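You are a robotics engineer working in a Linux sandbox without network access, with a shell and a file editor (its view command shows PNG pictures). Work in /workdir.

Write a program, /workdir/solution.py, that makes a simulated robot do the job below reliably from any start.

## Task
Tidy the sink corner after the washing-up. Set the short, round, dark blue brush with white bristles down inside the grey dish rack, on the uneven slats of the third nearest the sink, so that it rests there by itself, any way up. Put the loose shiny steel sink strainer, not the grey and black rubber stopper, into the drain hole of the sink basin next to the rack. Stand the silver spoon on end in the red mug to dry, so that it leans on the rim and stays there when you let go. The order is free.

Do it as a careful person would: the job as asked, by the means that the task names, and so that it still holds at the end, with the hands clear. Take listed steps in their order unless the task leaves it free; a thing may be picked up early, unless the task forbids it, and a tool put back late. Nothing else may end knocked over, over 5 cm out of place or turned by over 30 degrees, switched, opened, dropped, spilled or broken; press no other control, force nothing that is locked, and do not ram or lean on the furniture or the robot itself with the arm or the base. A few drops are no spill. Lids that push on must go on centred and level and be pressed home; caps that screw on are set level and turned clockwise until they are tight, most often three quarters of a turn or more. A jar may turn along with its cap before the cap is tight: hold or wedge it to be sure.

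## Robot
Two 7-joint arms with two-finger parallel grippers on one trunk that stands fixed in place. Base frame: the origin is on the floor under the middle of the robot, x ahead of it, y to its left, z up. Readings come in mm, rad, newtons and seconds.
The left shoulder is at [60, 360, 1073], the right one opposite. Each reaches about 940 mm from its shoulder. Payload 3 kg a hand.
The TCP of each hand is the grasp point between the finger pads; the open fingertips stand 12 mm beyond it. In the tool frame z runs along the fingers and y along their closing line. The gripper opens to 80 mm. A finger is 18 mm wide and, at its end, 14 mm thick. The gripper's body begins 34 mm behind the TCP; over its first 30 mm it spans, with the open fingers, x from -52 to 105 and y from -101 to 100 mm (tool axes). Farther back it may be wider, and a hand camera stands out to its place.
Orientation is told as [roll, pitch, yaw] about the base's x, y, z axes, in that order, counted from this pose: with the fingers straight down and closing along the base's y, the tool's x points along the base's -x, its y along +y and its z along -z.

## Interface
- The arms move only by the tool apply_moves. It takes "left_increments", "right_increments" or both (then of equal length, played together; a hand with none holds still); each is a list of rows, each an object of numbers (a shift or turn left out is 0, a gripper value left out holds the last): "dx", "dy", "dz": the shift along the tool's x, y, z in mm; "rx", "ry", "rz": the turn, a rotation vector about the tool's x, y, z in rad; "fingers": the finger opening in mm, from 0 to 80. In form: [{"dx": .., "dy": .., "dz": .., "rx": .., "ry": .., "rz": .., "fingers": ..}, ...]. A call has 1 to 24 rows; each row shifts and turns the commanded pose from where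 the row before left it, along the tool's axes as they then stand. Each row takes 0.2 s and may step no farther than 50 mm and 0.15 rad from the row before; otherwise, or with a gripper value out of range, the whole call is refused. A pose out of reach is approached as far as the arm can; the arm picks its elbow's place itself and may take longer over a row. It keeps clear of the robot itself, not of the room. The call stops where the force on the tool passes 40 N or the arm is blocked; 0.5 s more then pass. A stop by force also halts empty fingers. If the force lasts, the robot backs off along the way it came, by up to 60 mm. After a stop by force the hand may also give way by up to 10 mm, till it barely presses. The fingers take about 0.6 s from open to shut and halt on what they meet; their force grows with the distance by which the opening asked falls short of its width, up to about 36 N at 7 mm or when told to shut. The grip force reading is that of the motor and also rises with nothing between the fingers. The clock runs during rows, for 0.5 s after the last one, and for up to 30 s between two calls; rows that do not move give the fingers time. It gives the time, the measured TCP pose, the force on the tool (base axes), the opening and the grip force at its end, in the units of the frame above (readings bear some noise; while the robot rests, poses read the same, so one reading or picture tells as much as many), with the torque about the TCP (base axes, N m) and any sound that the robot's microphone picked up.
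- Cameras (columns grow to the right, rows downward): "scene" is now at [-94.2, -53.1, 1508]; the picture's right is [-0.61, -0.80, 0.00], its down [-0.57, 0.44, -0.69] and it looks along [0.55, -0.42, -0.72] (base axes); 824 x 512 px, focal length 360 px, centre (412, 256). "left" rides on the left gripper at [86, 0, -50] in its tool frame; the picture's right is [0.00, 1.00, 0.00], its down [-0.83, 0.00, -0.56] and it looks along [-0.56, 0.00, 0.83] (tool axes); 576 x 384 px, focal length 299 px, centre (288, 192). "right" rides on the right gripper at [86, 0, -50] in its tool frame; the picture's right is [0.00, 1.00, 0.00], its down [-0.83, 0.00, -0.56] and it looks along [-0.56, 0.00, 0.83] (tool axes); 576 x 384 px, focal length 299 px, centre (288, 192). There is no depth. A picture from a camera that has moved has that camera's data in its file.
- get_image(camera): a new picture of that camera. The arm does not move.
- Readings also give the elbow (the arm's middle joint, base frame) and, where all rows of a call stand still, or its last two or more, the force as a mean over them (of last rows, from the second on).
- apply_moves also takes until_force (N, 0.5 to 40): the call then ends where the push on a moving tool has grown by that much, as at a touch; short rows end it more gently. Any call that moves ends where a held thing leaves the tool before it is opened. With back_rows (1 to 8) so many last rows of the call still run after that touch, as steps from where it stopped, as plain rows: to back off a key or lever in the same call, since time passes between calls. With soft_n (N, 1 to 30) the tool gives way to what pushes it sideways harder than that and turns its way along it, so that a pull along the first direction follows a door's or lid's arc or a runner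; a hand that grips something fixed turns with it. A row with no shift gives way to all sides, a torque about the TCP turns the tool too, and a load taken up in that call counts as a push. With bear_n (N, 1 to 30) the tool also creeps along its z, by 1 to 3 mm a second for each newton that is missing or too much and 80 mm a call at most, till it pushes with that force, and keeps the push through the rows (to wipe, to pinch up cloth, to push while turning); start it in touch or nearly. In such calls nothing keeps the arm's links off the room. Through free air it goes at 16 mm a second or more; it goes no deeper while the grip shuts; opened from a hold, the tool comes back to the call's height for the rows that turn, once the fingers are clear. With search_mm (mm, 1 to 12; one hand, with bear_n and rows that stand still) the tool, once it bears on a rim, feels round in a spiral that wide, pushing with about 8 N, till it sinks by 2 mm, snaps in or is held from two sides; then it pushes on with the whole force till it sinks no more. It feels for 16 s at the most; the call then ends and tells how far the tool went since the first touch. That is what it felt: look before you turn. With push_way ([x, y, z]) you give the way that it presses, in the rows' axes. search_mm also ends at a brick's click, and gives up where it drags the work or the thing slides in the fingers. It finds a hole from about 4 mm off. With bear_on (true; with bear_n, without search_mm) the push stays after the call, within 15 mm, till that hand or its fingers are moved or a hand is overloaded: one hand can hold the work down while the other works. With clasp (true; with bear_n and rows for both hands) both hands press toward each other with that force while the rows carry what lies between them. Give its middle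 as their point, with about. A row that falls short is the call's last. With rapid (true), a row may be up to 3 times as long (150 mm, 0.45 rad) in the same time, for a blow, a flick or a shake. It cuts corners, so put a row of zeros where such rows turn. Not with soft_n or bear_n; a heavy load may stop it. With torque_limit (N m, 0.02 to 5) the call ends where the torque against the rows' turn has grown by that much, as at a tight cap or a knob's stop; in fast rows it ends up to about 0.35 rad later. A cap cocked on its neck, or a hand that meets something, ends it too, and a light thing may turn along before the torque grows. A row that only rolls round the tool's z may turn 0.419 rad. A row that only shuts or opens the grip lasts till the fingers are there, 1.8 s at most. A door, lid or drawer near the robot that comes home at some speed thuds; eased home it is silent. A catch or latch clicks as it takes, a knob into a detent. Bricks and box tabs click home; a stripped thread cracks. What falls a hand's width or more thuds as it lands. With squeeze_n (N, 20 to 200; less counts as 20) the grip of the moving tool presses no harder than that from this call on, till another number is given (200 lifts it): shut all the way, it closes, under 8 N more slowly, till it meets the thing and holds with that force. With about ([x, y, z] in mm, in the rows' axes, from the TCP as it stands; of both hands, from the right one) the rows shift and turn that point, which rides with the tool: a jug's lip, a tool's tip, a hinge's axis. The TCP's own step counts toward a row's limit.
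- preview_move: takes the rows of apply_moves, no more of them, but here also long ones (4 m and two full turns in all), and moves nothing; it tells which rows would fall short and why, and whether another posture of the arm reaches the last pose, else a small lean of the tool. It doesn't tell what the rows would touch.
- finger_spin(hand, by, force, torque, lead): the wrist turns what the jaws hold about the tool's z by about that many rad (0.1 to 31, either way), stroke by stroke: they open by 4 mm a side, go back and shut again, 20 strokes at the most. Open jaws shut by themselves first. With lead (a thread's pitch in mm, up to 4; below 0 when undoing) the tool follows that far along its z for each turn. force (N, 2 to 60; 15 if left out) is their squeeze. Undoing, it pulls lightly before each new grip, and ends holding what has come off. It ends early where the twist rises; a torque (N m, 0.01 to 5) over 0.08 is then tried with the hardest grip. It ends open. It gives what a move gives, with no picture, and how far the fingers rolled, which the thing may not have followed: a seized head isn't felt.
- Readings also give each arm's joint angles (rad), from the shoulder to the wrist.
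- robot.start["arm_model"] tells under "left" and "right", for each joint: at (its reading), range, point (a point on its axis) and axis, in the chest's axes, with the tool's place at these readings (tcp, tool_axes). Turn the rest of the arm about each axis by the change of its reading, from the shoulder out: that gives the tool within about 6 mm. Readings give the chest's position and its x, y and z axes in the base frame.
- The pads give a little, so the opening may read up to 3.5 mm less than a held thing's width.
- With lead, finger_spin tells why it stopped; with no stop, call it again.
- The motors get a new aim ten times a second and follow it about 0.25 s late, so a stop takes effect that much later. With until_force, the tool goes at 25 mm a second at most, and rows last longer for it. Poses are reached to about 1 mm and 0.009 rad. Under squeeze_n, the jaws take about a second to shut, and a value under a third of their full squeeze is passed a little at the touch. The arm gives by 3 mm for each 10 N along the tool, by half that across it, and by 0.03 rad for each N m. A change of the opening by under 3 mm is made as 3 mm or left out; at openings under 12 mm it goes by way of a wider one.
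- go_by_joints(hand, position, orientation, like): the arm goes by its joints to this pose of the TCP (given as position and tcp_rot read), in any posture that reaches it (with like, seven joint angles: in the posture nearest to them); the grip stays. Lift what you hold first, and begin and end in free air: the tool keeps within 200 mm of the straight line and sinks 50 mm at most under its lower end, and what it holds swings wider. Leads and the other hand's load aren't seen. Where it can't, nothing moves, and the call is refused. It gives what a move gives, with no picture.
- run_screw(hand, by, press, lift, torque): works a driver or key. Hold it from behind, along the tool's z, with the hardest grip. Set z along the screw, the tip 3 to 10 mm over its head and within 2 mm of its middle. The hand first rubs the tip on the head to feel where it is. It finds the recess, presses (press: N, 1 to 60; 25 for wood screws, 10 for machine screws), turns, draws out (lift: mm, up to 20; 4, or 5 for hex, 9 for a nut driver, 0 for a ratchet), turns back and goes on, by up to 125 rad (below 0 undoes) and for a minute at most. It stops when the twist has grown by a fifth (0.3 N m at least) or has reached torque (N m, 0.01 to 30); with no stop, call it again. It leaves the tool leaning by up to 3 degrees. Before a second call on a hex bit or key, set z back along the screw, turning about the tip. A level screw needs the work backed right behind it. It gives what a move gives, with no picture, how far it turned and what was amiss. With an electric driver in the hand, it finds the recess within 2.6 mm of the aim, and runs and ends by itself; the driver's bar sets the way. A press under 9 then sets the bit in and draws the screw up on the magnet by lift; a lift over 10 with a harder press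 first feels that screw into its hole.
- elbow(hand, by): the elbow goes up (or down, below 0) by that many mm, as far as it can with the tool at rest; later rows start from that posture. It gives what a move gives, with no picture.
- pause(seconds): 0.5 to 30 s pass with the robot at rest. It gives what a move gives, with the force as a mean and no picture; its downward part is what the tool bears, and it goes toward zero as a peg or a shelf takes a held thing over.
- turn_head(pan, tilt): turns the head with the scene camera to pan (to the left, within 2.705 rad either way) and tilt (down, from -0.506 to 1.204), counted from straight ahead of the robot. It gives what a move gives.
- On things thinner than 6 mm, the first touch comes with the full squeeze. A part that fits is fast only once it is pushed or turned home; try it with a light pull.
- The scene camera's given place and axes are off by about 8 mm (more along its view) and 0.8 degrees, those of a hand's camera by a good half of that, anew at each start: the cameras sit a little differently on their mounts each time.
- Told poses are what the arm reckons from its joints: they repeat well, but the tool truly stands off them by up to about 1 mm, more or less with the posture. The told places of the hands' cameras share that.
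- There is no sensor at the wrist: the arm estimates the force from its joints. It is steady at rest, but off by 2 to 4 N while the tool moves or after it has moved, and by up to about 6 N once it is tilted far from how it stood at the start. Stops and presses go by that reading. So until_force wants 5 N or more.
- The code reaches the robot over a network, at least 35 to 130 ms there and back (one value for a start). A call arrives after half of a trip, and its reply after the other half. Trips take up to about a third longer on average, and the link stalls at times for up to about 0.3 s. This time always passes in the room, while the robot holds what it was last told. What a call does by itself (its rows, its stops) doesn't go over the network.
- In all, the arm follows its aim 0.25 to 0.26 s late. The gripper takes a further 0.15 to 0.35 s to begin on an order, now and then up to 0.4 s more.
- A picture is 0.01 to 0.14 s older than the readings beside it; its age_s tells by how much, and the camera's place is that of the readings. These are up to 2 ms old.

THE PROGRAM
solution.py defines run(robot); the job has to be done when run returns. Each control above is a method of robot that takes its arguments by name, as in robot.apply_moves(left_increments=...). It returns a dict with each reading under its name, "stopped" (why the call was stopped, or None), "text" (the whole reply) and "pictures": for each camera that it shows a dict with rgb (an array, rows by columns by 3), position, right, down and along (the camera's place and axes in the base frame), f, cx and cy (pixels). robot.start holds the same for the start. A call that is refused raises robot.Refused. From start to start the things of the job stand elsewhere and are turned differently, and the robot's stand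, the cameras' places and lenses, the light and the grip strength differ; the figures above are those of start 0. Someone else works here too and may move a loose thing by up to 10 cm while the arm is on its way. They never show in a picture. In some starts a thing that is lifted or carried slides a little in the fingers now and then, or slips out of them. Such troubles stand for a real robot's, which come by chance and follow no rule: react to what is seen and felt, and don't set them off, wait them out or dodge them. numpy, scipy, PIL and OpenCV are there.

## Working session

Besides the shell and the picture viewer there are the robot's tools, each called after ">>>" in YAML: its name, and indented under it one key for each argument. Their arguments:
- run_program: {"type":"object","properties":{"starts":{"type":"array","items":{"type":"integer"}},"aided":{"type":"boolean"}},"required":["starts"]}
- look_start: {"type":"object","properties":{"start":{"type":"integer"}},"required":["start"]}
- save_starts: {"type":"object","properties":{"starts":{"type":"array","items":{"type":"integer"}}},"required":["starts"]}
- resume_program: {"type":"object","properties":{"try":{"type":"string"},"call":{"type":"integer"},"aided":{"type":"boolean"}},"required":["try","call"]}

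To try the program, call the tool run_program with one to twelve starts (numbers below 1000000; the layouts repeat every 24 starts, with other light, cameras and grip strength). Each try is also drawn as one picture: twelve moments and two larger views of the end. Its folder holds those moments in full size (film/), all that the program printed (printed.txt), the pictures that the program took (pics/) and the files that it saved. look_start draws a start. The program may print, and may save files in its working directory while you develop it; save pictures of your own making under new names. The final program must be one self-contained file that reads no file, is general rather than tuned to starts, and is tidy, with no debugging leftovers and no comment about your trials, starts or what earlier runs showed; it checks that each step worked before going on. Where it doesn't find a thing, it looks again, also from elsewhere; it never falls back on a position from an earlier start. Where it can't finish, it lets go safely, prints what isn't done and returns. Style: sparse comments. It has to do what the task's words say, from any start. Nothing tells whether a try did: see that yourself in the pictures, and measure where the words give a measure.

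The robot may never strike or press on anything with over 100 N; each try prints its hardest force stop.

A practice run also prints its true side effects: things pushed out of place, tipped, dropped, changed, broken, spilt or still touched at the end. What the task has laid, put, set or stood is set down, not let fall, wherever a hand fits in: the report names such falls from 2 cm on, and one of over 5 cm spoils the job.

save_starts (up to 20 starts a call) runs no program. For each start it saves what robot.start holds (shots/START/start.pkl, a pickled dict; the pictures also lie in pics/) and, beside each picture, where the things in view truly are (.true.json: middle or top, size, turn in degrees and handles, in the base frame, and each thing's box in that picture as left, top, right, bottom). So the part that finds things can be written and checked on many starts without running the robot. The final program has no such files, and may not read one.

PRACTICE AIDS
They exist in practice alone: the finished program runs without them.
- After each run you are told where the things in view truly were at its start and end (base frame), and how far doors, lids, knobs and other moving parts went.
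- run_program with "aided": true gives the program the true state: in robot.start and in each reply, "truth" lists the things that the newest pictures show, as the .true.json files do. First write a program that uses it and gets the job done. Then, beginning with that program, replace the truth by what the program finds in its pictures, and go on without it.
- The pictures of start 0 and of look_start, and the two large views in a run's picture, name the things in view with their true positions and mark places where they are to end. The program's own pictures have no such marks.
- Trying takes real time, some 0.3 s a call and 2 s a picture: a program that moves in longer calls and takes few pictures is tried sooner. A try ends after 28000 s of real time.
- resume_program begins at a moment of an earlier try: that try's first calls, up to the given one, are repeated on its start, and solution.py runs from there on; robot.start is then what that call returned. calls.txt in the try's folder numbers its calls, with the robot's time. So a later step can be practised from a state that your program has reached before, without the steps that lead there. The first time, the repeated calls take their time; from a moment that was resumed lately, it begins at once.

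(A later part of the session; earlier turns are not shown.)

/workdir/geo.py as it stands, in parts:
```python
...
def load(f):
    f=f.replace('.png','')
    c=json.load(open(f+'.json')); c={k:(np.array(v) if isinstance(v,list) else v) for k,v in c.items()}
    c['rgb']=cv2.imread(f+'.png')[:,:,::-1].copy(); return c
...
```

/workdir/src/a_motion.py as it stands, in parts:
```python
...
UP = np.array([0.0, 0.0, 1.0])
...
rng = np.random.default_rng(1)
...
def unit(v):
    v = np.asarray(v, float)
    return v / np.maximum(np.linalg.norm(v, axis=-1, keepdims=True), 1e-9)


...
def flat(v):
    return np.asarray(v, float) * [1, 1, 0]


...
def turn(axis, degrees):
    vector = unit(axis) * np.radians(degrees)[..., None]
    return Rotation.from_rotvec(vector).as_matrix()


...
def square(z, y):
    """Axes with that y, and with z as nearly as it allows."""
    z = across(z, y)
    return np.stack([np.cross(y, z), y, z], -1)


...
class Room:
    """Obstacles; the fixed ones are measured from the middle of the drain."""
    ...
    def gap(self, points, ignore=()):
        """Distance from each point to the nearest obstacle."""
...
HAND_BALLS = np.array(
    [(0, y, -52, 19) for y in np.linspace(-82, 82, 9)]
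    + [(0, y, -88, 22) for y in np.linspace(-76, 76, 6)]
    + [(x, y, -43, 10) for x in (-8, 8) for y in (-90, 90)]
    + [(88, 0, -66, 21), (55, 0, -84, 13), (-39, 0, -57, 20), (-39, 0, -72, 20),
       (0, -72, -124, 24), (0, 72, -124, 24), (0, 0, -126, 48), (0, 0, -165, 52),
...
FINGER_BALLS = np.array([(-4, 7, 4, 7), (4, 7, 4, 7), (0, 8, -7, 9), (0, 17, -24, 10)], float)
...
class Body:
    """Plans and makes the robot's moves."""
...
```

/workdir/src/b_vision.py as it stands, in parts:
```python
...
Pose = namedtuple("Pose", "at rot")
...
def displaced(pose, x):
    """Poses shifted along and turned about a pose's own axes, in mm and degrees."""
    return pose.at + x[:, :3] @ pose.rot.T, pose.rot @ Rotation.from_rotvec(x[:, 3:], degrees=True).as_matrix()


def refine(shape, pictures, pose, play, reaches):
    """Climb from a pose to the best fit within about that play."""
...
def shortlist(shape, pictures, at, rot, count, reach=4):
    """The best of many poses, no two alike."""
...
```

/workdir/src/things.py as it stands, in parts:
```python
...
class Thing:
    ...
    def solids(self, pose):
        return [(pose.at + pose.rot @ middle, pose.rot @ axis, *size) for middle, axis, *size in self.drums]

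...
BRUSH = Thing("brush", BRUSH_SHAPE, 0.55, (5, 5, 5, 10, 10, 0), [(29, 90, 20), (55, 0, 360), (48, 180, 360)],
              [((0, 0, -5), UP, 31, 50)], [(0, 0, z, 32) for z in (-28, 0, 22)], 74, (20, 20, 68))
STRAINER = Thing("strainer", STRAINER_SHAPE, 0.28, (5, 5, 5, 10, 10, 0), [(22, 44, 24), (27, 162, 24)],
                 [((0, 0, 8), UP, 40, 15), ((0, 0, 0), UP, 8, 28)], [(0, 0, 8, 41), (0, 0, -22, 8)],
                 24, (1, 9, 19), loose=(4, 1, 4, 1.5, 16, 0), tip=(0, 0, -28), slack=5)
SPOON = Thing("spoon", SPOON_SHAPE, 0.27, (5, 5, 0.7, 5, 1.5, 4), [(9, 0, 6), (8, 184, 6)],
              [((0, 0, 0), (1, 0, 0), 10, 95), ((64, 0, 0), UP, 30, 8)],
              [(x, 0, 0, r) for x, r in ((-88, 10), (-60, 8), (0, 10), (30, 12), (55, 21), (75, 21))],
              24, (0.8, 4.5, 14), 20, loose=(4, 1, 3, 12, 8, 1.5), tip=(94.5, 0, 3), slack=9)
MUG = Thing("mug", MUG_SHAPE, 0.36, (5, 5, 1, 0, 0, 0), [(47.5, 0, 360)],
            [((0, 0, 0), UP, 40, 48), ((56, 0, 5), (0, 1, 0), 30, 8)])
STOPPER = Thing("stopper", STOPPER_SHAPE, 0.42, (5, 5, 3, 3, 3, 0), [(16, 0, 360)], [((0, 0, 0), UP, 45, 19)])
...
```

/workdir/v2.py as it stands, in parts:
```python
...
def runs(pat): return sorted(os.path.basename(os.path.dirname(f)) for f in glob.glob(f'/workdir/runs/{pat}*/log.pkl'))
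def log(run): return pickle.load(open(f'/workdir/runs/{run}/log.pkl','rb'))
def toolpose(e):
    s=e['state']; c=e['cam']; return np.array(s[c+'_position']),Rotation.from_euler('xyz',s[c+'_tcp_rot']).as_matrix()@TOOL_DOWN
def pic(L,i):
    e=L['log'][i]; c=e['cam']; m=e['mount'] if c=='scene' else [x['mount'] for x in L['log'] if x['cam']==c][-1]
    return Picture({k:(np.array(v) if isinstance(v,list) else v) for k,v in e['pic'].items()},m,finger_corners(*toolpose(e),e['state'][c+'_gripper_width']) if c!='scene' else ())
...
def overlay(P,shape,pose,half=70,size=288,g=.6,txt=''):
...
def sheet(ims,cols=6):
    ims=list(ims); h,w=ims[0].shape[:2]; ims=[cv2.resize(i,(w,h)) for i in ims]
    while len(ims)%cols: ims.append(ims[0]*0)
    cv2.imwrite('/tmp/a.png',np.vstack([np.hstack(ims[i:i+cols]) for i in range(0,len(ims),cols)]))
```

```bash
cd /workdir && cat runs/019_start56/dev.txt | cut -c1-220 | head -150; cat runs/019_start56/printed.txt | head -30
```

```text
7 KITCHEN [0, 1] [ 516.8 -544.3  913.3] 0.64 [0.51] 0.7s
7 kitchen [ 516.8 -544.3    0. ]
9 seek mug [2] [-197.  284.  957.] tilt 0.0 0.78 err [ 6.1  4.5 -0.1] 0d 0.3s
18 mount right 3 [-1.8  1.1  4.8 -1.6  4.  -9.8]
18 seek spoon [3, 4, 5] [-187.  465.  919.] tilt 1.0 0.33 err [1.6 0.6 0.2] 3d 1.8s
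28 DRAIN [6, 7] [ 510.2 -547.8  745.1] 0.49 [0.07] 0.4s
36 RACK [8, 9] [613.5 -87.9 940.2] 0.43 [0.37] 0.8s
47 seek stopper [10, 11] [233. 173. 928.] tilt 0.0 0.76 err [ 1.2  0.7 -1.6] 0d 0.5s
47 seek brush [10, 11] [258.  48. 957.] tilt 89.0 0.81 err [ 0.9  1.2 -1.5] 0d 1.2s
47 seek strainer [10, 11] [262. -47. 951.] tilt 45.0 0.41 err [ 1.1 -0.2 -0.5] 1d 0.9s
64 seek brush [12, 13] [259.  49. 957.] tilt 90.0 0.74 err [ 2.   2.6 -1.2] 1d 1.1s
64   brush_grasp r [25.6 16.6  0.1  1.5] gap 8.1 cost 3.8 
69   confirm 14 0.74 2.3
71   confirm 15 0.67 0.9
79   load 15  [9.5 0.  8.2] w 57.3 
79   brush_set_down r [   0.3 -166.    -0.3    0.2] gap 23.7 cost 1.3 
85   load 15  [9.5 0.  8.2] w 57.3 
86   load 15  [9.5 0.  8.2] w 57.3 
90   lowered 1.5 w 57.1
98 seek brush [16, 17] [ 77. 361. 971.] tilt 90.0 0.68 err [ 0.3  2.  -0.5] 1d 0.5s
108 seek strainer [18, 19] [262. -46. 951.] tilt 44.0 0.41 err [ 1.6  1.5 -0.4] 1d 0.8s
108   strainer_grasp r [-48.8  58.5   0.1  -0.6] gap 9.1 cost 6.5 
116   confirm 20 0.42 2.5
118   confirm 21 0.38 1.4
124   load 22  [19.1  0.  12.3] w 14.8 err [ 1.9  0.9 -1.3] 2d
124   strainer_set_down r [67.1 20.  -0.4 -0.4] gap 8.9 cost 1.1 {'seat': np.False_}
134   load 23  [19.1  0.  12.3] w 14.8 err [0.6 1.4 0.3] 1d
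136   load 24  [19.1  0.  12.3] w 14.8 err [-0.2  1.3  0.4] 1d
140   lowered 0.7 w 14.7
154 seek strainer [25, 26] [  0.  -1. 755.] tilt 20.0 0.42 err [0.5 1.4 0.5] 1d 1.0s
154   strainer_grasp r [  -0.  -180.     0.6   -0.9] gap 10.1 cost 1.2 
163   confirm 27 0.39 0.4
164   confirm 28 0.4 0.5
171   load 29  [-0.3 -0.  19.8] w 15.0 err [0.9 1.  0.1] 3d
171   strainer_set_down r [52.6  0.  -0.5  0.3] gap 12.5 cost 0.4 {'seat': np.True_}
175   load 30  [-0.3 -0.  19.8] w 15.0 err [-0.1  0.2  0.4] 0d
177   load 31  [-0.3 -0.  19.8] w 15.0 err [-0.1  0.7  0.7] 1d
181   lowered -0.1 w 14.8
194 seek strainer [32, 33] [  0.  -0. 735.] tilt 1.0 0.37 err [ 0.6  1.1 -0.1] 1d 1.0s
204 seek spoon [34, 35] [-181.  468.  919.] tilt 1.0 0.3 err [ 1.3  0.6 -0.2] 2d 0.6s
209 seek mug [36, 37] [-196.  284.  958.] tilt 0.0 0.5 err [0.4 1.4 0.9] 0d 0.5s
215   head 38 [ 3.8 -0.1 -0.7] 0.83
215   spoon_grasp r [-23.6  10.7  -2. ] gap 7.3 cost 17.1 
215   spoon_set_down r [ -81.6 -175.    20.9] gap 11.6 cost 3.0 
215   spoon_grasp r [-23.4  10.8  -1.7] gap 7.2 cost 9.1 
215   spoon_set_down r [125.2  -1.   21.5] gap 11.9 cost 0.8 
215   spoon_grasp l [-22.9  11.3  -1.8] gap 7.2 cost 17.2 
215   spoon_set_down l [ 141.2 -177.4   20.7] gap 11.5 cost 3.4 
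215   spoon_grasp l [-23.1  11.2  -1.9] gap 7.2 cost 9.2 
215   spoon_set_down l [-141.2   -0.8   21.4] gap 11.7 cost 1.7 
227   confirm 39 0.31 0.7
228   confirm 40 0.39 0.5
238 stopped apply_moves stopped in row 5 (right hand): the held thing left the tool; the commanded pose is now the measured one
238 TROUBLE move stopped in row 5 (right hand): the held thing left the tool; the commanded pose is now the measured one w 0.0
241 TROUBLE check_grip the spoon has slipped out of the fingers w 23.9
246 seek spoon [41, 42] [-191.  464.  919.] tilt 8.0 0.26 err [ 1.8  0.6 -0.1] 3d 0.6s
253 seek spoon [43, 44] [-191.  464.  918.] tilt 14.0 0.37 err [ 2.1 -0.  -0.5] 2d 0.6s
257 seek mug [45, 46] [-196.  284.  957.] tilt 0.0 0.51 err [ 0.3  1.2 -0.1] 0d 0.4s
261   head 47 [ 4.1 -0.  -0.2] 0.83
261   spoon_grasp r [-21.    5.1  -3.1] gap 7.0 cost 22.2 
261   spoon_set_down r [ -79.6 -168.7   19.2] gap 11.1 cost 3.3 
261   spoon_grasp r [-20.8   5.5  -3.4] gap 6.9 cost 14.3 
261   spoon_set_down r [124.1   7.9  19.6] gap 11.0 cost 1.4 
261   spoon_grasp l [-20.7   5.3  -2.9] gap 7.0 cost 22.4 
261   spoon_set_down l [ 144.1 -171.7   17.4] gap 11.2 cost 4.3 
261   spoon_grasp l [-20.5   5.5  -2.8] gap 6.9 cost 14.4 
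261   spoon_set_down l [-141.6    9.9   19.5] gap 10.9 cost 2.2 
272   confirm 48 0.44 1.1
274   confirm 49 0.47 0.7
284   load 50  [20.6  0.   8.9] w 8.1 err [ 2.2  1.5 -0.6] 0d
284   spoon_set_down r [130.3   0.   19.4] gap 11.3 cost 1.1 
286 stopped go_by_joints stopped (right hand): the held thing left the tool; the commanded pose is now the measured one
288 TROUBLE check_grip the spoon has slipped out of the fingers w 23.9
293 seek spoon [51, 52] [-257.  308.  917.] tilt 179.0 0.21 err [  81.4 -174.3  861.4] 123d 0.5s
301 seek spoon [53, 54] [-69. 387. 919.] tilt 10.0 0.13 err [269.2 -95.3 863.1] 62d 0.6s
304 seek spoon [55, 56] [  4. 211. 923.] tilt 12.0 0.2 err [ 342.  -272.2  867.4] 125d 0.9s
309 seek spoon [57, 58] [113. 326. 948.] tilt 172.0 0.18 err [ 450.8 -156.7  892.3] 57d 0.5s
314 seek spoon [59, 60] [-93. 168. 766.] tilt 10.0 0.12 err [ 245.4 -314.7  709.8] 48d 0.5s
318 seek spoon [61, 62] [ 23. 546. 950.] tilt 14.0 0.26 err [361.   63.3 894.1] 27d 1.0s
323 seek spoon [63, 64] [-93. 636. 918.] tilt 174.0 0.13 err [245.  153.  861.8] 129d 0.4s
328 seek spoon [65, 66] [ 22. 560. 948.] tilt 166.0 0.15 err [359.7  77.  892. ] 135d 0.4s
334 seek spoon [67, 68] [ 20. 230. 922.] tilt 173.0 0.14 err [ 357.8 -252.8  865.8] 44d 0.9s
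340 seek spoon [69, 70] [-199.  127.  922.] tilt 165.0 0.22 err [ 139.  -356.1  865.7] 140d 0.8s
346 seek spoon [71, 72] [-226.  139.  921.] tilt 168.0 0.21 err [ 112.  -343.8  865.5] 143d 0.6s
351 seek spoon [73, 74] [-224.   37.  921.] tilt 174.0 0.16 err [ 114.1 -446.1  865.1] 46d 0.6s
358 seek spoon [75, 76] [178. 591. 949.] tilt 167.0 0.22 err [515.9 107.9 892.5] 126d 1.0s
364 seek spoon [77, 78] [ 59. 705. 919.] tilt 170.0 0.19 err [397.1 222.  862.6] 68d 0.4s
370 seek spoon [79, 80] [187. 472. 949.] tilt 161.0 0.17 err [525.4 -10.5 893.2] 43d 0.4s
384 seek spoon [81, 82] [-48. 143. 765.] tilt 173.0 0.11 err [ 290.1 -339.9  709.4] 66d 1.1s
395 seek spoon [83, 84] [ 341. -163.  918.] tilt 167.0 0.23 err [ 678.7 -646.3  861.7] 118d 1.0s
412 seek spoon [85, 86] [334. -51. 918.] tilt 9.0 0.16 err [ 672.1 -533.4  862.1] 23d 0.3s
429 seek spoon [87, 88] [331. -78. 919.] tilt 8.0 0.17 err [ 669.  -560.4  862.8] 24d 0.5s
438 seek spoon [89, 90] [-68. 521. 919.] tilt 7.0 0.15 err [270.2  37.7 862.7] 62d 0.6s
445 seek spoon [91, 92] [-222.  353.  918.] tilt 5.0 0.16 err [ 115.7 -130.2  862.2] 78d 0.7s
449 seek spoon [93, 94] [-277.  193.  919.] tilt 1.0 0.21 err [  61.4 -290.6  862.9] 58d 1.1s
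455 seek spoon [95, 96] [-261.  287.  918.] tilt 177.0 0.22 err [  77.5 -195.6  861.6] 109d 0.5s
459 seek spoon [97, 98] [-228.  118.  922.] tilt 4.0 0.17 err [ 109.7 -365.9  866.3] 44d 0.5s
466 seek spoon [99, 100] [-85. 776. 918.] tilt 171.0 0.2 err [252.8 292.  861.9] 46d 1.1s
482 mount left 3 [-4.  -1.5 -7.  -6.5  7.2  8.2]
487 seek spoon [104, 105] [ 21. 711. 918.] tilt 177.0 0.18 err [359.2 227.6 862.2] 143d 0.6s
492 seek spoon [106, 107] [-181.  684.  919.] tilt 18.0 0.16 err [156.9 200.9 863. ] 147d 0.6s
497 seek spoon [108, 109] [199. 574. 949.] tilt 20.0 0.23 err [537.4  91.5 893.4] 39d 0.8s
502 seek spoon [110, 111] [179. 617. 948.] tilt 158.0 0.19 err [517.2 133.9 892.5] 58d 0.4s
509 seek spoon [112, 113] [186. 480. 949.] tilt 9.0 0.16 err [524.1  -3.3 893. ] 57d 0.4s
519 seek spoon [114, 115] [-227.   42.  923.] tilt 3.0 0.17 err [ 111.6 -442.2  866.8] 45d 0.8s
526 seek spoon [116, 117] [235. 590. 948.] tilt 167.0 0.25 err [573.3 105.9 892.5] 35d 0.8s
531 seek spoon [118, 119] [313. 516. 918.] tilt 168.0 0.19 err [651.6  32.7 862.1] 46d 0.4s
537 seek spoon [120, 121] [180. 474. 949.] tilt 168.0 0.19 err [518.4 -10.1 893.4] 43d 0.4s
547 seek spoon [122, 123] [144. 162. 766.] tilt 3.0 0.12 err [ 482.6 -321.9  710. ] 150d 1.0s
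556 seek spoon [124, 125] [ 336. -170.  917.] tilt 175.0 0.17 err [ 674.1 -653.5  861.4] 124d 0.9s
564 seek spoon [126, 127] [-65. 376. 919.] tilt 7.0 0.14 err [ 272.8 -107.6  863.2] 61d 0.5s
568 seek spoon [128, 129] [-280.  322.  919.] tilt 6.0 0.11 err [  58.6 -162.   862.8] 53d 0.6s
571 seek spoon [130, 131] [ 10. 183. 923.] tilt 4.0 0.22 err [ 348.6 -301.2  867.4] 43d 0.9s
576 seek spoon [132, 133] [-40. 194. 921.] tilt 166.0 0.17 err [ 298.3 -289.6  865.2] 60d 0.5s
581 seek spoon [134, 135] [-107.  191.  922.] tilt 174.0 0.16 err [ 230.9 -292.8  865.9] 58d 0.5s
586 seek spoon [136, 137] [  8. 750. 919.] tilt 166.0 0.24 err [346.2 266.2 862.7] 54d 0.9s
595 seek spoon [138, 139] [ 17. 749. 918.] tilt 176.0 0.17 err [354.9 265.  861.7] 147d 0.5s
601 seek spoon [140, 141] [ 17. 747. 917.] tilt 175.0 0.15 err [355.3 263.4 861.1] 147d 0.6s
605 seek spoon [142, 143] [140. 394. 949.] tilt 178.0 0.19 err [478.6 -90.2 893. ] 42d 0.9s
611 seek spoon [144, 145] [-222.  -99.  921.] tilt 173.0 0.2 err [ 116.2 -582.7  864.9] 140d 0.9s
619 seek spoon [146, 147] [174. 588. 949.] tilt 167.0 0.26 err [512.1 104.1 892.6] 124d 0.9s
624 seek spoon [148, 149] [280. 497. 918.] tilt 162.0 0.17 err [618.   13.  862.4] 51d 0.3s
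631 seek spoon [150, 151] [187. 473. 948.] tilt 171.0 0.19 err [525.  -10.4 892.4] 43d 0.3s
642 seek spoon [152, 153] [139. -74. 766.] tilt 3.0 0.14 err [ 477.7 -557.3  709.8] 131d 0.9s
653 seek spoon [154, 155] [ 340. -163.  917.] tilt 177.0 0.16 err [ 678.1 -647.   861.4] 121d 0.8s
660 seek spoon [156, 157] [-69. 307. 918.] tilt 2.0 0.13 err [ 269.5 -176.7  862.5] 166d 0.5s
664 seek spoon [158, 159] [-292.  459.  917.] tilt 147.0 0.18 err [ 46.4 -25.1 861.4] 131d 0.6s
668 seek spoon [160, 161] [ 17. 185. 923.] tilt 6.0 0.24 err [ 355.3 -299.1  867.2] 30d 0.9s
673 seek spoon [162, 163] [-35. 195. 921.] tilt 166.0 0.18 err [ 303.2 -288.8  865.4] 61d 0.5s
678 seek spoon [164, 165] [ 44. 193. 921.] tilt 170.0 0.17 err [ 381.8 -290.6  864.6] 62d 0.5s
684 seek spoon [166, 167] [-27. 742. 918.] tilt 174.0 0.23 err [311.3 258.1 861.9] 62d 1.0s
692 seek spoon [168, 169] [-122.  706.  918.] tilt 167.0 0.17 err [215.7 222.3 861.9] 124d 0.5s
699 seek spoon [170, 171] [-94. 749. 917.] tilt 174.0 0.17 err [244.1 265.  860.6] 136d 0.5s
702 seek spoon [172, 173] [-39. 469. 949.] tilt 176.0 0.17 err [299.1 -14.7 892.8] 17d 0.9s
709 seek spoon [174, 175] [-136.  308.  919.] tilt 18.0 0.3 err [ 202.5 -175.9  862.9] 14d 0.7s
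715 seek spoon [176, 177] [-18. 243. 922.] tilt 163.0 0.17 err [ 320.2 -241.1  866.4] 130d 0.5s
722 seek spoon [178, 179] [-225.  219.  923.] tilt 6.0 0.17 err [ 112.7 -265.   866.9] 139d 0.5s
727 seek spoon [180, 181] [-86. 782. 916.] tilt 171.0 0.19 err [252.1 298.2 860. ] 135d 0.8s
744 seek spoon [182, 183] [158. 167. 765.] tilt 170.0 0.18 err [ 495.9 -316.7  709.1] 171d 0.9s
755 seek spoon [184, 185] [175. 203. 924.] tilt 22.0 0.27 err [ 513.5 -280.4  867.8] 114d 0.8s
761 seek spoon [186, 187] [ 70. 195. 922.] tilt 162.0 0.17 err [ 407.8 -288.9  865.7] 59d 0.4s
765 seek spoon [188, 189] [267. 110. 938.] tilt 4.0 0.17 err [ 605.  -373.4  882.2] 116d 0.5s
770 seek spoon [190, 191] [-293.  461.  917.] tilt 172.0 0.19 err [ 44.8 -22.9 861.4] 142d 0.5s
774 seek spoon [192, 193] [-67. 306. 919.] tilt 6.0 0.11 err [ 270.9 -177.9  862.9] 162d 0.6s
778 seek spoon [194, 195] [-57. 176. 765.] tilt 168.0 0.2 err [ 281.2 -307.8  709. ] 42d 0.8s
782 seek spoon [196, 197] [  8. 750. 918.] tilt 166.0 0.26 err [346.  265.8 861.7] 56d 0.9s
788 seek spoon [198, 199] [ 46. 841. 918.] tilt 175.0 0.16 err [384.4 357.  862.2] 29d 0.4s
793 seek spoon [200, 201] [-59. 767. 917.] tilt 173.0 0.16 err [278.9 283.3 861.2] 137d 0.5s
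797 seek spoon [202, 203] [139. 412. 948.] tilt 10.0 0.23 err [476.9 -72.2 892.5] 45d 0.8s
801 seek spoon [204, 205] [196. 306. 948.] tilt 163.0 0.19 err [ 534.4 -178.1  892.1] 42d 0.4s
spoon: the spoon has slipped out of the fingers
spoon: stopped (right hand): the held thing left the tool; the commanded pose is now the measured one
spoon: the spoon has slipped out of the fingers
spoon: the spoon was not found
spoon: the spoon was not found
spoon: the spoon was not found
spoon: the spoon was not found
spoon: the spoon was not found
spoon: the spoon was not found
Not done: the spoon is not in the mug.
```

```bash
cd /workdir && cat t24.py | head -40; ls shots | head -40; grep -h "spoon_grasp" runs/019*/dev.txt runs/018*/dev.txt | cut -c1-100 | head -70
```

```text
exec(open('/workdir/v2.py').read())
cases=[]
def tr(e):
    t=e['known']['basket strainer']; C=np.array(t['centre']); p,R=toolpose(e); return Pose(R.T@(C-p),tool_frame(R.T@(np.array(t['handles'][0])-C),np.array([0,1.,0])))
for run in runs('01[4-8]'):
    L=log(run)
    if run<'017':
        f=f'/workdir/runs/{run}/mount.pkl'
        if not os.path.exists(f): continue
        m=pickle.load(open(f,'rb'))
        for e in L['log']: e['mount']=m[e['cam']] if m[e['cam']] is not None else np.zeros(6)
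    for i,e in enumerate(L['log']):
        if e['tag']=='grip basket strainer': h=tr(e)
        if run>='017' and e['load'] and e['load'][0]=='strainer' and 'pick' in e['tag']: h=Pose(e['load'][1][0],tool_frame(e['load'][1][1][:,2],np.array([0,1.,0])))
        if (e['load'] and e['load'][0]=='strainer') if run>='017' else e['tag'] in [w+' basket strainer' for w in('lifted','over','low')]:
            cases.append((f"{run[9:]}/{i}{e['tag'][:3]}",pic(L,i),*toolpose(e),tr(e),h))
def est(th,P,p,R,h,pen,loose,n,cnt=6):
    x=rng.normal(size=(n,6))*loose
    sw=Rotation.from_rotvec(x[:,3:]@h.rot.T,degrees=True).as_matrix()
    at,rot=p+(apply(sw,h.at)+x[:,:3]@h.rot.T)@R.T,R@sw@h.rot
    c=[Pose(p+R@h.at,R@h.rot)]+shortlist(th.shape,[P],at,rot,cnt,.8)
    fs=[refine(th.shape,[P],q,np.maximum(loose/6,.6),q.rot,(1,.6,.4)) for q in c]
    F=[Fit(R.T@(f.at-p),R.T@f.rot,f.score) for f in fs]
    return max(F,key=lambda f:f.score-pen*np.linalg.norm(pin(f)-pin(h))/20)
pin=lambda h:h.at-28*h.rot[:,2]
print([int(np.linalg.norm(pin(h)-pin(T))) for _,_,_,_,T,h in cases]); print(''.join('S' if abs(c[-1].rot[2,2])>.9 else 'L' for c in cases))
for pen in (.04,.1):
    t=time.time(); o=[]
    for nme,P,p,R,T,h in cases:
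        f=est(STRAINER,P,p,R,h,pen,np.array([4,1,4,1.5,16,0]),12000); o.append(int(np.linalg.norm(pin(f)-pin(T))))
    print(pen,o,round((time.time()-t)/len(cases),2),[c[0] for c,e in zip(cases,o) if e>6])
0
1
10
11
12
13
14
15
16
17
18
19
2
20
21
22
23
24
25
26
27
28
29
3
30
31
32
33
34
35
36
37
38
39
4
5
6
7
8
9
199   spoon_grasp r [-31.8  30.1   0.4] gap 8.0 cost 9.2 
199   spoon_grasp r [-31.9  31.7  -0.1] gap 12.4 cost 1.1 
199   spoon_grasp l [-32.1  30.   -0. ] gap 8.0 cost 9.3 
199   spoon_grasp l [-31.9  32.   -0. ] gap 12.4 cost 1.1 
236   spoon_grasp r [-31.9  30.1  -0.4] gap 7.9 cost 9.2 
236   spoon_grasp r [-31.9  32.1  -0. ] gap 12.4 cost 1.1 
236   spoon_grasp l [-32.   30.1  -0.1] gap 7.9 cost 9.3 
236   spoon_grasp l [-32.  32.   0.] gap 12.4 cost 1.1 
235   spoon_grasp r [-24.7  16.8  -6.5] gap 6.6 cost 16.8 
235   spoon_grasp r [-24.6  17.4  -6.7] gap 6.6 cost 9.0 
235   spoon_grasp l [-24.3  17.3  -6.4] gap 6.5 cost 17.8 
235   spoon_grasp l [-24.8  16.8  -6.5] gap 6.6 cost 8.3 
212   spoon_grasp r [-22.7   9.5   0.8] gap 7.2 cost 18.5 
212   spoon_grasp r [-30.7  18.6  -2.6] gap 12.3 cost 4.7 
212   spoon_grasp l [-21.9  10.4   0.9] gap 7.1 cost 17.9 
212   spoon_grasp l [-31.9  30.4  -0.1] gap 8.1 cost 0.7 
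240   spoon_grasp r NONE 
240   spoon_grasp r [-28.6  16.9  -1.3] gap 7.8 cost 5.1 
240   spoon_grasp l NONE 
240   spoon_grasp l [-27.   19.4   0.9] gap 7.5 cost 3.4 
230   spoon_grasp r [-31.8  30.   -0. ] gap 8.0 cost 9.4 
230   spoon_grasp r [-31.8  31.3  -0. ] gap 12.4 cost 1.1 
230   spoon_grasp l [-31.4  25.7  -2.1] gap 12.5 cost 10.8 
230   spoon_grasp l [-31.5  26.4  -2.1] gap 8.6 cost 3.0 
215   spoon_grasp r [-23.6  10.7  -2. ] gap 7.3 cost 17.1 
215   spoon_grasp r [-23.4  10.8  -1.7] gap 7.2 cost 9.1 
215   spoon_grasp l [-22.9  11.3  -1.8] gap 7.2 cost 17.2 
215   spoon_grasp l [-23.1  11.2  -1.9] gap 7.2 cost 9.2 
261   spoon_grasp r [-21.    5.1  -3.1] gap 7.0 cost 22.2 
261   spoon_grasp r [-20.8   5.5  -3.4] gap 6.9 cost 14.3 
261   spoon_grasp l [-20.7   5.3  -2.9] gap 7.0 cost 22.4 
261   spoon_grasp l [-20.5   5.5  -2.8] gap 6.9 cost 14.4 
198   spoon_grasp r [-31.9  30.   -0.3] gap 8.2 cost 9.4 
198   spoon_grasp r [-31.9  31.9  -0.1] gap 12.4 cost 1.1 
198   spoon_grasp l [-30.    5.1   2.8] gap 11.6 cost 22.7 
198   spoon_grasp l [-29.9  40.8  -1.2] gap 12.4 cost 6.4 
232   spoon_grasp r [-32.3  29.9  -0.6] gap 8.4 cost 9.4 
232   spoon_grasp r [-31.9  31.7   0. ] gap 12.4 cost 1.1 
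232   spoon_grasp l [-30.4  20.9   1.4] gap 11.9 cost 11.8 
232   spoon_grasp l [-30.3  20.9   1.7] gap 12.0 cost 3.8 
211   spoon_grasp r [-22.5  12.4  -1.5] gap 7.2 cost 16.6 
211   spoon_grasp r [-31.8  31.2  -0.1] gap 8.0 cost 0.9 
211   spoon_grasp l [-22.7  12.2  -1.2] gap 7.2 cost 16.9 
211   spoon_grasp l [-32.1  31.1  -0.1] gap 8.0 cost 1.1 
247   spoon_grasp r [-30.1  14.5   1.7] gap 12.1 cost 14.3 
247   spoon_grasp r [-30.1  14.6   1.4] gap 12.1 cost 5.9 
247   spoon_grasp l [-31.9  30.1  -0.2] gap 8.0 cost 8.8 
247   spoon_grasp l [-32.  32.  -0.] gap 12.4 cost 0.9 
216   spoon_grasp r [-31.9  30.    0.1] gap 8.0 cost 1.2 
216   spoon_grasp r [-32.   32.   -0.1] gap 12.4 cost 1.0 
216   spoon_grasp l [-32.3  30.1  -0.1] gap 7.9 cost 1.2 
216   spoon_grasp l [-32.   32.    0.1] gap 12.4 cost 1.2 
219   spoon_grasp r [-18.    0.   -5.6] gap 5.0 cost 26.5 
219   spoon_grasp r [-26.8   0.   -8.4] gap 11.4 cost 20.7 
219   spoon_grasp l [-19.9   0.    2.6] gap 6.8 cost 18.5 
219   spoon_grasp l [-30.7  25.2   0.3] gap 7.8 cost 1.2 
211   spoon_grasp r NONE 
211   spoon_grasp r [-24.5  13.5   0.3] gap 7.5 cost 6.8 
211   spoon_grasp l NONE 
211   spoon_grasp l [-25.3  13.1   0.6] gap 7.4 cost 6.9 
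238   spoon_grasp r [-21.2   3.1   1.6] gap 7.0 cost 15.1 
238   spoon_grasp r [-31.4  27.3   0.2] gap 7.9 cost 1.1 
238   spoon_grasp l [-21.3   3.    1.4] gap 7.1 cost 15.2 
238   spoon_grasp l [-31.1  27.4   0.1] gap 8.0 cost 1.5 
196   spoon_grasp r [-24.3  16.4  -6.6] gap 6.5 cost 9.3 
196   spoon_grasp r [-24.1  16.7  -6.6] gap 6.5 cost 9.5 
196   spoon_grasp l [-24.2  16.5  -6.6] gap 6.6 cost 10.3 
196   spoon_grasp l [-24.3  16.4  -6.5] gap 6.4 cost 8.8 
240   spoon_grasp r [-30.1  25.2   0.7] gap 7.9 cost 1.9 
240   spoon_grasp r [-30.3  25.1   0.6] gap 7.7 cost 2.0 
```

```bash
cd /workdir && cat > t25.py <<'EOF'
exec(open('/workdir/v2.py').read())
import types
def mkbody(start,L,i):
    st=pickle.load(open(f'/workdir/shots/{start%24}/start.pkl','rb'))
    rb=types.SimpleNamespace(start=st)
    b=Body(rb); b.state.update(L['log'][i]['state'])
    b.room=Room(L['D'])
    T={t.name:t for t in (BRUSH,STRAINER,SPOON,MUG,STOPPER)}
    pl={T[n]:Pose(*p) for n,p in L['log'][i]['places'].items()}
    for t,p in pl.items(): b.room.things[t]=t.solids(p)
    return b,pl
if __name__=='__main__':
    L=log('019_start56'); b,pl=mkbody(56,L,38)
    sp=pl[SPOON]; print(sp.at-b.room.drain,sp.rot, pl[MUG].at-b.room.drain, pl[MUG].rot[:,0])
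    arm=b.arms['right']
    ahead=unit(flat(sp.rot[:,0]))
    for tilt in (0,10,20,32,42):
        side=np.cross(UP,ahead); along=turn(side,-tilt)@np.cross(side,ahead); rot=square(along,side*-1)
        low=np.abs(rot[2])@[9,22,12]; p=flat(sp.at+ahead*-32-8*along)+UP*(910+low+1)
        own=np.vstack([HAND_BALLS,FINGER_BALLS+[0,12,0,0]])
        c=p+own[:,:3]@rot.T
        g=b.room.gap(c,[SPOON])-own[:,3]
        print(tilt,along,rot[:,0],g.round(0))
EOF
python t25.py
```

```text
[-180.9  468.3  918.8] [[ 0.9 -0.4 -0. ]
 [ 0.4  0.9  0. ]
 [ 0.  -0.   1. ]] [-195.9  284.1  957.9] [-0.2  1.   0. ]
0 [ 0.  0. -1.] [0.9 0.4 0. ] [ 46.  46.  46.  46.  46.  46.  31.  17.   9.  79.  79.  79.  61.  37.  20.  46.  11.  46.  27.  45.  84.  50.  64. 113.  46.  67.  89. 120. 156.   2.   2.  11.  27.]
10 [ 0.2  0.1 -1. ] [0.9 0.4 0.2] [ 47.  47.  47.  47.  47.  46.  27.   9.  -1.  79.  79.  79.  57.  31.  11.  45.   2.  48.  18.  58.  94.  44.  59. 112.  39.  63.  84. 114. 150.   3.   4.  12.  28.]
20 [ 0.3  0.1 -0.9] [0.9 0.3 0.3] [ 45.  45.  45.  45.  45.  44.  24.   4. -11.  76.  76.  76.  53.  27.   5.  43.  -6.  48.   9.  74.  96.  36.  50. 108.  33.  58.  79. 110. 146.   3.   6.  13.  28.]
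32 [ 0.5  0.2 -0.8] [0.8 0.3 0.5] [ 41.  41.  41.  41.  41.  41.  21.   1. -19.  69.  69.  69.  50.  22.  -1.  38. -15.  47.  -1.  96.  89.  24.  36.  97.  29.  55.  77. 108. 143.   3.   8.  13.  26.]
42 [ 0.6  0.2 -0.7] [0.7 0.3 0.7] [ 36.  36.  36.  36.  36.  36.  20.  -1. -21.  59.  59.  59.  49.  23.   2.  33. -15.  43.  -9.  91.  85.  12.  23.  84.  32.  56.  78. 109. 142.   3.   9.  12.  24.]
```

```bash
cd /workdir && cat > t26.py <<'EOF'
exec(open('/workdir/v2.py').read())
ims=[]
for run in runs('01[89]'):
    L=log(run)
    for i,e in enumerate(L['log']):
        if e['load'] and e['load'][0]=='spoon' and e['cam']!='scene':
            P=pic(L,i); p,R=toolpose(e); h=Pose(*e['load'][1]); known=Pose(p+R@h.at,R@h.rot)
            pinch,turned=displaced(Pose(p,known.rot),rng.normal(size=(12000,6))*[4,1,3,25,8,1.5])
            g=[known]+shortlist(SPOON.shape,[P],pinch+turned@(h.at@h.rot),turned,6,.8)
            f=max((refine(SPOON.shape,[P],q,np.array([1,.7,.7,5,1.6,.7]),(1,.6,.4)) for q in g),key=lambda f:f.score)
            d=Rotation.from_matrix(known.rot.T@f.rot).as_rotvec(degrees=True)
            print(run,i,e['tag'],'w',e['state'][e['cam']+'_gripper_width'],e['state'][e['cam']+'_gripper_force'],'drot',d,'dat',(f.at-known.at)@known.rot,round(f.score,2))
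            if 'pick' in e['tag']: ims.append(overlay(P,SPOON.shape,f,80,320,txt=run[4:]+f' {i}'))
sheet(ims,5)
EOF
python t26.py
```

```text
018_start48 39 spoon pick check_load w 9.7 20.2 drot [ 20.5 -11.6   3.5] dat [ 0.3  1.5 13.2] 0.45
018_start48 40 spoon put check_load w 9.7 19.6 drot [ 0.6  0.8 -0.7] dat [ 1.3 -1.1  0.7] 0.52
018_start48 42 spoon put check_load w 9.7 19.9 drot [ 0.3 16.4 -0.8] dat [-3.  -0.7 -8.7] 0.48
018_start50 42 spoon pick check_load w 9.6 19.7 drot [-1.   2.2 -0.4] dat [-1.3 -0.5  3.6] 0.51
018_start50 43 spoon put check_load w 9.1 18.0 drot [ 16.  -16.9   3.6] dat [ 4.7  2.6 11.8] 0.37
018_start50 45 spoon put check_load w 9.1 17.9 drot [ 4.3 -7.8  0.1] dat [-3.5  1.9  4.8] 0.31
018_start51 46 spoon pick check_load w 9.6 20.5 drot [-4.7  2.5  0.6] dat [ 0.6 -0.5  2.7] 0.5
018_start51 47 spoon put check_load w 9.6 20.7 drot [-5.5  4.7  0.4] dat [-0.4 -0.2  4.8] 0.48
018_start52 51 spoon pick check_load w 8.9 18.5 drot [12.4  4.5  3.3] dat [-0.6  0.9 -2.2] 0.54
018_start52 52 spoon put check_load w 8.9 18.1 drot [55.7  8.9 -0.7] dat [-0.8  8.5  3.4] 0.27
018_start62 49 spoon pick check_load w 9.2 17.4 drot [81.1  5.  -4.6] dat [-1.5 10.   1.7] 0.53
018_start62 50 spoon put check_load w 9.0 17.1 drot [32.  -2.8  0.6] dat [11.6  8.7  7. ] 0.5
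018_start62 52 spoon put check_load w 9.0 17.5 drot [ 4.1 -3.7  4.2] dat [5.2 4.9 4.4] 0.48
018_start62 54 spoon put check_load w 9.0 17.1 drot [-18.6  -9.1   2.3] dat [-0.6  1.2 15.7] 0.52
019_start49 48 spoon pick check_load w 9.9 19.3 drot [ 0.3  8.7 -0. ] dat [ 1.   1.1 -6.9] 0.38
019_start49 49 spoon put check_load w 9.7 18.2 drot [-0.4 13.3  1.5] dat [  0.8  -1.8 -14.5] 0.49
019_start49 51 spoon put check_load w 9.7 17.9 drot [ 0.2 -2.4  0.1] dat [ 1.5  0.6 -3.6] 0.46
019_start49 53 spoon put check_load w 9.7 18.4 drot [ 0.6 -1.6  0. ] dat [-0.2  0.7 -1.6] 0.47
019_start52 46 spoon pick check_load w 8.2 18.5 drot [4.2 2.  0.5] dat [-0.6 -0.3  0.9] 0.53
019_start52 47 spoon put check_load w 8.2 19.2 drot [ 9.4  3.6 -0.1] dat [ 0.5 -0.5  3.9] 0.52
019_start52 49 spoon put check_load w 8.2 18.9 drot [ 8.   4.5 -0.1] dat [ 0.7 -0.4  4.5] 0.47
019_start53 51 spoon pick check_load w 9.1 18.7 drot [-3.   2.2  0.2] dat [0.5 0.1 1.5] 0.56
019_start53 52 spoon put check_load w 9.1 18.3 drot [-5.1  0.6 -0. ] dat [ 1.3 -0.   0.3] 0.44
019_start53 54 spoon put check_load w 9.1 18.6 drot [-3.9  2.2 -0.3] dat [1.3 0.1 2.1] 0.49
019_start54 39 spoon pick check_load w 9.4 18.4 drot [-1.1  3.5  0.4] dat [-0.3 -0.8  1.6] 0.46
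019_start54 40 spoon put check_load w 9.4 18.0 drot [-6.   0.1  0.3] dat [ 1.3 -0.5  0.5] 0.31
019_start54 42 spoon put check_load w 9.4 18.0 drot [ 0.3  1.1 -1. ] dat [1.9 0.5 0.5] 0.38
019_start56 50 spoon pick check_load w 8.1 17.8 drot [-11.7   4.5  -1.1] dat [-0.6 -0.1  4.5] 0.54
019_start57 50 spoon pick check_load w 9.2 17.9 drot [15.4  2.7  2.3] dat [ 1.  -0.1  0.6] 0.54
019_start57 51 spoon put check_load w 9.2 17.3 drot [14.7  3.8  2.5] dat [1.4 0.7 0.7] 0.58
019_start57 53 spoon put check_load w 9.2 17.6 drot [15.1  1.9  2.8] dat [ 1.5  0.9 -0.9] 0.61
019_start57 55 spoon put check_load w 9.2 17.4 drot [3.4 1.  0.2] dat [-0.8  1.1  3.3] 0.6
019_start57 57 spoon put check_load w 9.2 17.4 drot [ 3.7 -0.5  0.6] dat [-0.4  1.1  2.7] 0.53
019_start58 41 spoon pick check_load w 9.7 17.9 drot [-1.8  0.1 -0.4] dat [ 1.5 -0.6  0.1] 0.41
019_start58 42 spoon put check_load w 9.7 17.5 drot [-0.2  3.3 -0.3] dat [1.1 1.2 0.7] 0.5
019_start58 44 spoon put check_load w 9.7 18.0 drot [-0.2  1.9 -0.2] dat [1.8 1.1 0.5] 0.51
019_start62 46 spoon pick check_load w 9.5 18.7 drot [ 0.8 -3.1 -0.5] dat [ 1.3 -0.5 -2.1] 0.56
019_start62 47 spoon put check_load w 9.2 18.1 drot [2.4 6.  0.1] dat [ 1.1  0.1 -4.2] 0.34
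019_start62 49 spoon put check_load w 9.5 18.2 drot [-1.5  3.7  0. ] dat [-0.9 -0.2  3.2] 0.45
019_start62 51 spoon put check_load w 9.5 18.1 drot [ 0.7  3.3 -0.6] dat [-1.   0.5  3.9] 0.46
```

View /tmp/a.png

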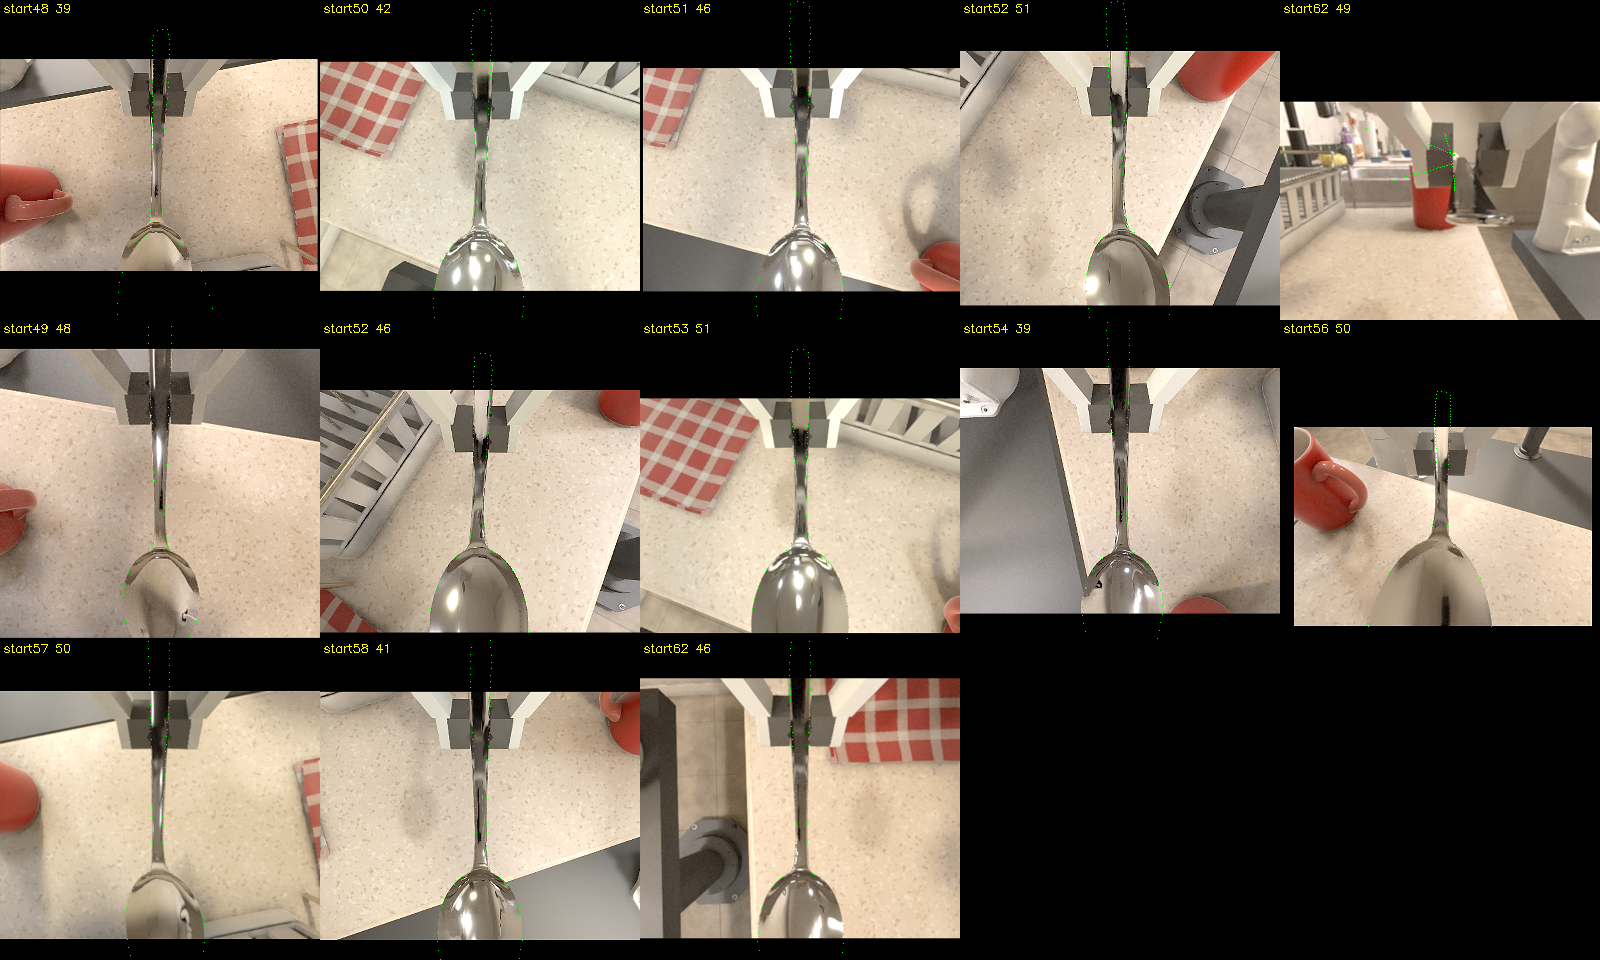

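```bash
cd /workdir && grep -n "" runs/019_start56/calls.txt | sed -n '1,5p' | cut -c1-250; awk '{print}' runs/019_start56/calls.txt | grep -E " (22[5-9]|2[3-8][0-9])\.[0-9]" | cut -c1-260 | head -70; ls runs/019_start56 runs/019_start56/film
```

```text
1:1 5.5 s apply_moves
2:2 5.6 s get_image
3:3 6.7 s turn_head
4:4 6.8 s get_image
5:5 8.7 s turn_head
147 226.8 s go_by_joints
148 226.9 s get_image
149 228.5 s apply_moves
150 228.6 s get_image
151 232.3 s apply_moves
152 233.1 s apply_moves
153 235.2 s apply_moves
154 236.2 s apply_moves
155 237.7 s apply_moves
156 239.1 s apply_moves
157 240.6 s apply_moves
158 242.4 s apply_moves
159 243.6 s go_by_joints
160 243.6 s get_image
161 246.3 s go_by_joints
162 246.3 s get_image
163 249.2 s go_by_joints
164 251.3 s go_by_joints
165 251.4 s get_image
166 253.0 s go_by_joints
167 253.0 s get_image
168 255.4 s go_by_joints
169 255.4 s get_image
170 257.1 s go_by_joints
171 257.2 s get_image
172 260.1 s go_by_joints
173 261.2 s turn_head
174 261.2 s get_image
175 267.2 s apply_moves
176 269.0 s go_by_joints
177 270.8 s go_by_joints
178 272.5 s go_by_joints
179 272.5 s get_image
180 274.3 s apply_moves
181 274.3 s get_image
182 278.0 s apply_moves
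183 278.8 s apply_moves
184 280.8 s apply_moves
185 281.7 s apply_moves
186 284.1 s apply_moves
187 284.2 s get_image
188 286.2 s go_by_joints
189 287.8 s apply_moves
190 289.9 s apply_moves
runs/019_start56:
calls.txt
dev.txt
film
film.png
log.pkl
pics
printed.txt
solution.py

runs/019_start56/film:
00_0s.png
01_22s.png
02_71s.png
03_112s.png
04_160s.png
05_239s.png
06_328s.png
07_509s.png
08_598s.png
09_701s.png
10_864s.png
11_993s.png
```

```bash
cd /workdir && grep -H "left the tool" runs/*/dev.txt runs/*/printed.txt 2>/dev/null | grep -v TROUBLE | cut -c1-170; ls runs | tr '\n' ' '
```

```text
runs/018_start62/dev.txt:162 stopped apply_moves stopped in row 6 (right hand): the held thing left the tool; the commanded pose is now the measured one
runs/019_start49/dev.txt:219 stopped apply_moves stopped in row 2 (right hand): the held thing left the tool; the commanded pose is now the measured one
runs/019_start54/dev.txt:135 stopped apply_moves stopped in row 6 (right hand): the held thing left the tool; the commanded pose is now the measured one
runs/019_start56/dev.txt:238 stopped apply_moves stopped in row 5 (right hand): the held thing left the tool; the commanded pose is now the measured one
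runs/019_start56/dev.txt:286 stopped go_by_joints stopped (right hand): the held thing left the tool; the commanded pose is now the measured one
runs/019_start49/printed.txt:spoon: stopped in row 2 (right hand): the held thing left the tool; the commanded pose is now the measured one
runs/019_start56/printed.txt:spoon: stopped (right hand): the held thing left the tool; the commanded pose is now the measured one
003_start2 004_start7 005_start7 006_start4 007_start7 008_start7 009_start7 010_start7 011_start7 012_start4 013_start4 014_start0 014_start5 015_start1 015_start14 015_start2 015_start23 015_start3 015_start5 015_start6 015_start9 016_start24 016_start27 016_start28 016_start31 016_start32 016_start35 016_start38 016_start47 017_start7 018_start48 018_start50 018_start51 018_start52 018_start62 019_start49 019_start52 019_start53 019_start54 019_start56 019_start57 019_start58 019_start62 
```

>>> resume_program:
  try: "019_start56"
  call: 187
  aided: true

```text
start 56: the program crashed; ended at 284 s after 0 calls; force stops 0; side effects: dessert spoon is still touched; picture: runs/020_start56/film.png
truly, at the start (base frame, mm): palm brush middle [767.0, -501.0, 958.0], turned -6.0 degrees; dish rack top [619.0, -186.0, 941.0], turned -90.0 degrees; basket strainer middle [771.0, -595.0, 951.0], turned -89.0 degrees; basket drain hole top [509.0, -549.0, 728.0], turned -90.0 degrees; spoon middle [328.0, -80.0, 919.0], turned 21.0 degrees; pull-down spray head middle [586.0, -569.0, 1147.0], slid to -0.0 (shut 0.0, open 75.0); dish rack middle [639.0, -85.0, 979.0], turned -90.0 degrees; mug middle [310.0, -247.0, 957.0], turned 102.0 degrees; tap spout middle [691.0, -671.0, 1252.0], turned to -45.1 degrees (shut -45.0, open 48.0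); rack cutlery cup middle [812.0, -208.0, 969.0], turned -90.0 degrees
truly, at the end (base frame, mm): palm brush middle [587.0, -189.0, 971.0], turned -180.0 degrees; dish rack top [619.0, -186.0, 941.0], turned -90.0 degrees; basket strainer middle [510.0, -549.0, 735.0], turned -47.0 degrees; basket drain hole top [509.0, -549.0, 728.0], turned -90.0 degrees; spoon middle [316.0, -86.0, 1029.0], turned 22.0 degrees; red mug top [314.0, -264.0, 917.0], turned 102.0 degrees; mug middle [310.0, -247.0, 957.0], turned 102.0 degrees; brush soap button middle [587.0, -141.0, 971.0], slid to -0.0 (shut 0.0, open 6.0); dish rack middle [639.0, -85.0, 979.0], turned -90.0 degrees; tea towel middle [431.0, 225.0, 913.0], its own corners [[305.0, 315.0, 911.0], [303.0, 309.0, 913.0], [313.0, 310.0, 914.0], [314.0, 313.0, 916.0]], 26% lying open
truly, parts that move: pull-down spray head slides from 0 (shut) to 75 (open) mm: -0 at the start, -0 to -0 on the way, -0 at the end; tap spout turns from -45 (shut) to 48 (open) degrees: -45.1 at the start, -45.1 to -45.1 on the way, -45.1 at the end; brush soap button slides from 0 (shut) to 6 (open) mm: -0 at the start, -0 to -0 on the way, -0 at the end; tap lever turns from 0 (shut) to 42 (open) degrees: -0 at the start, -0 to -0 on the way, -0 at the end; left sink cupboard door turns from 0 (shut) to 108 (open) degrees: 0 at the start, 0 to 0 on the way, 0 at the end; pan cupboard door turns from 0 (shut) to 108 (open) degrees: 0 at the start, 0 to 0 on the way, 0 at the end
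Traceback (most recent call last):
  File "solution.py", line 1575, in run
    try: _run(robot)
         ~~~~^^^^^^^
  File "solution.py", line 1489, in run
    job = Job(robot)
  File "solution.py", line 1571, in init
    def init(s,robot): _init(s,robot); J[:]=[s]; truth(robot.start)
                       ~~~~~^^^^^^^^^
  File "solution.py", line 1097, in __init__
    self.eyes = Eyes(self.body)
                ~~~~^^^^^^^^^^^
  File "solution.py", line 1031, in __init__
    self.head = np.array(body.state["pictures"]["scene"]["position"])
                         ~~~~~~~~~~~~~~~~~~~~~~^^^^^^^^^
KeyError: 'scene'

During handling of the above exception, another exception occurred:

Traceback (most recent call last):
  File "solution.py", line 1577, in run
    say('end'); pickle.dump(dict(log=LOG,D=J[0].room and J[0].room.drain),open('log.pkl','wb'))
                                           ~^^^
IndexError: list index out of range
```

```bash
cd /workdir && cat > solution.py <<'EOF'
import numpy as np
def show(r,tag):
    sp=[t for t in r.get('truth',[]) if t['name']=='spoon']
    print(tag,round(r['t'],1),r['right_position'],r['right_gripper_width'],r['right_gripper_force'],r['stopped'],sp and (sp[0]['centre'],sp[0]['handles'],sp[0].get('tilt')))
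def run(robot):
    show(robot.start,'start')
    r=robot.pause(seconds=3); show(r,'pause')
    for k in range(8):
        r=robot.apply_moves(right_increments=[{'ry':-0.07}]*2); show(r,'turn')
        show(robot.get_image(camera='right'),' pic')
        if r['stopped']: return
    for k in range(4):
        r=robot.apply_moves(right_increments=[{'dy':20*(-1)**k}]*2); show(r,'side')
        if r['stopped']: return
    show(robot.get_image(camera='right'),' pic')
EOF
```

```text
(no output)
```

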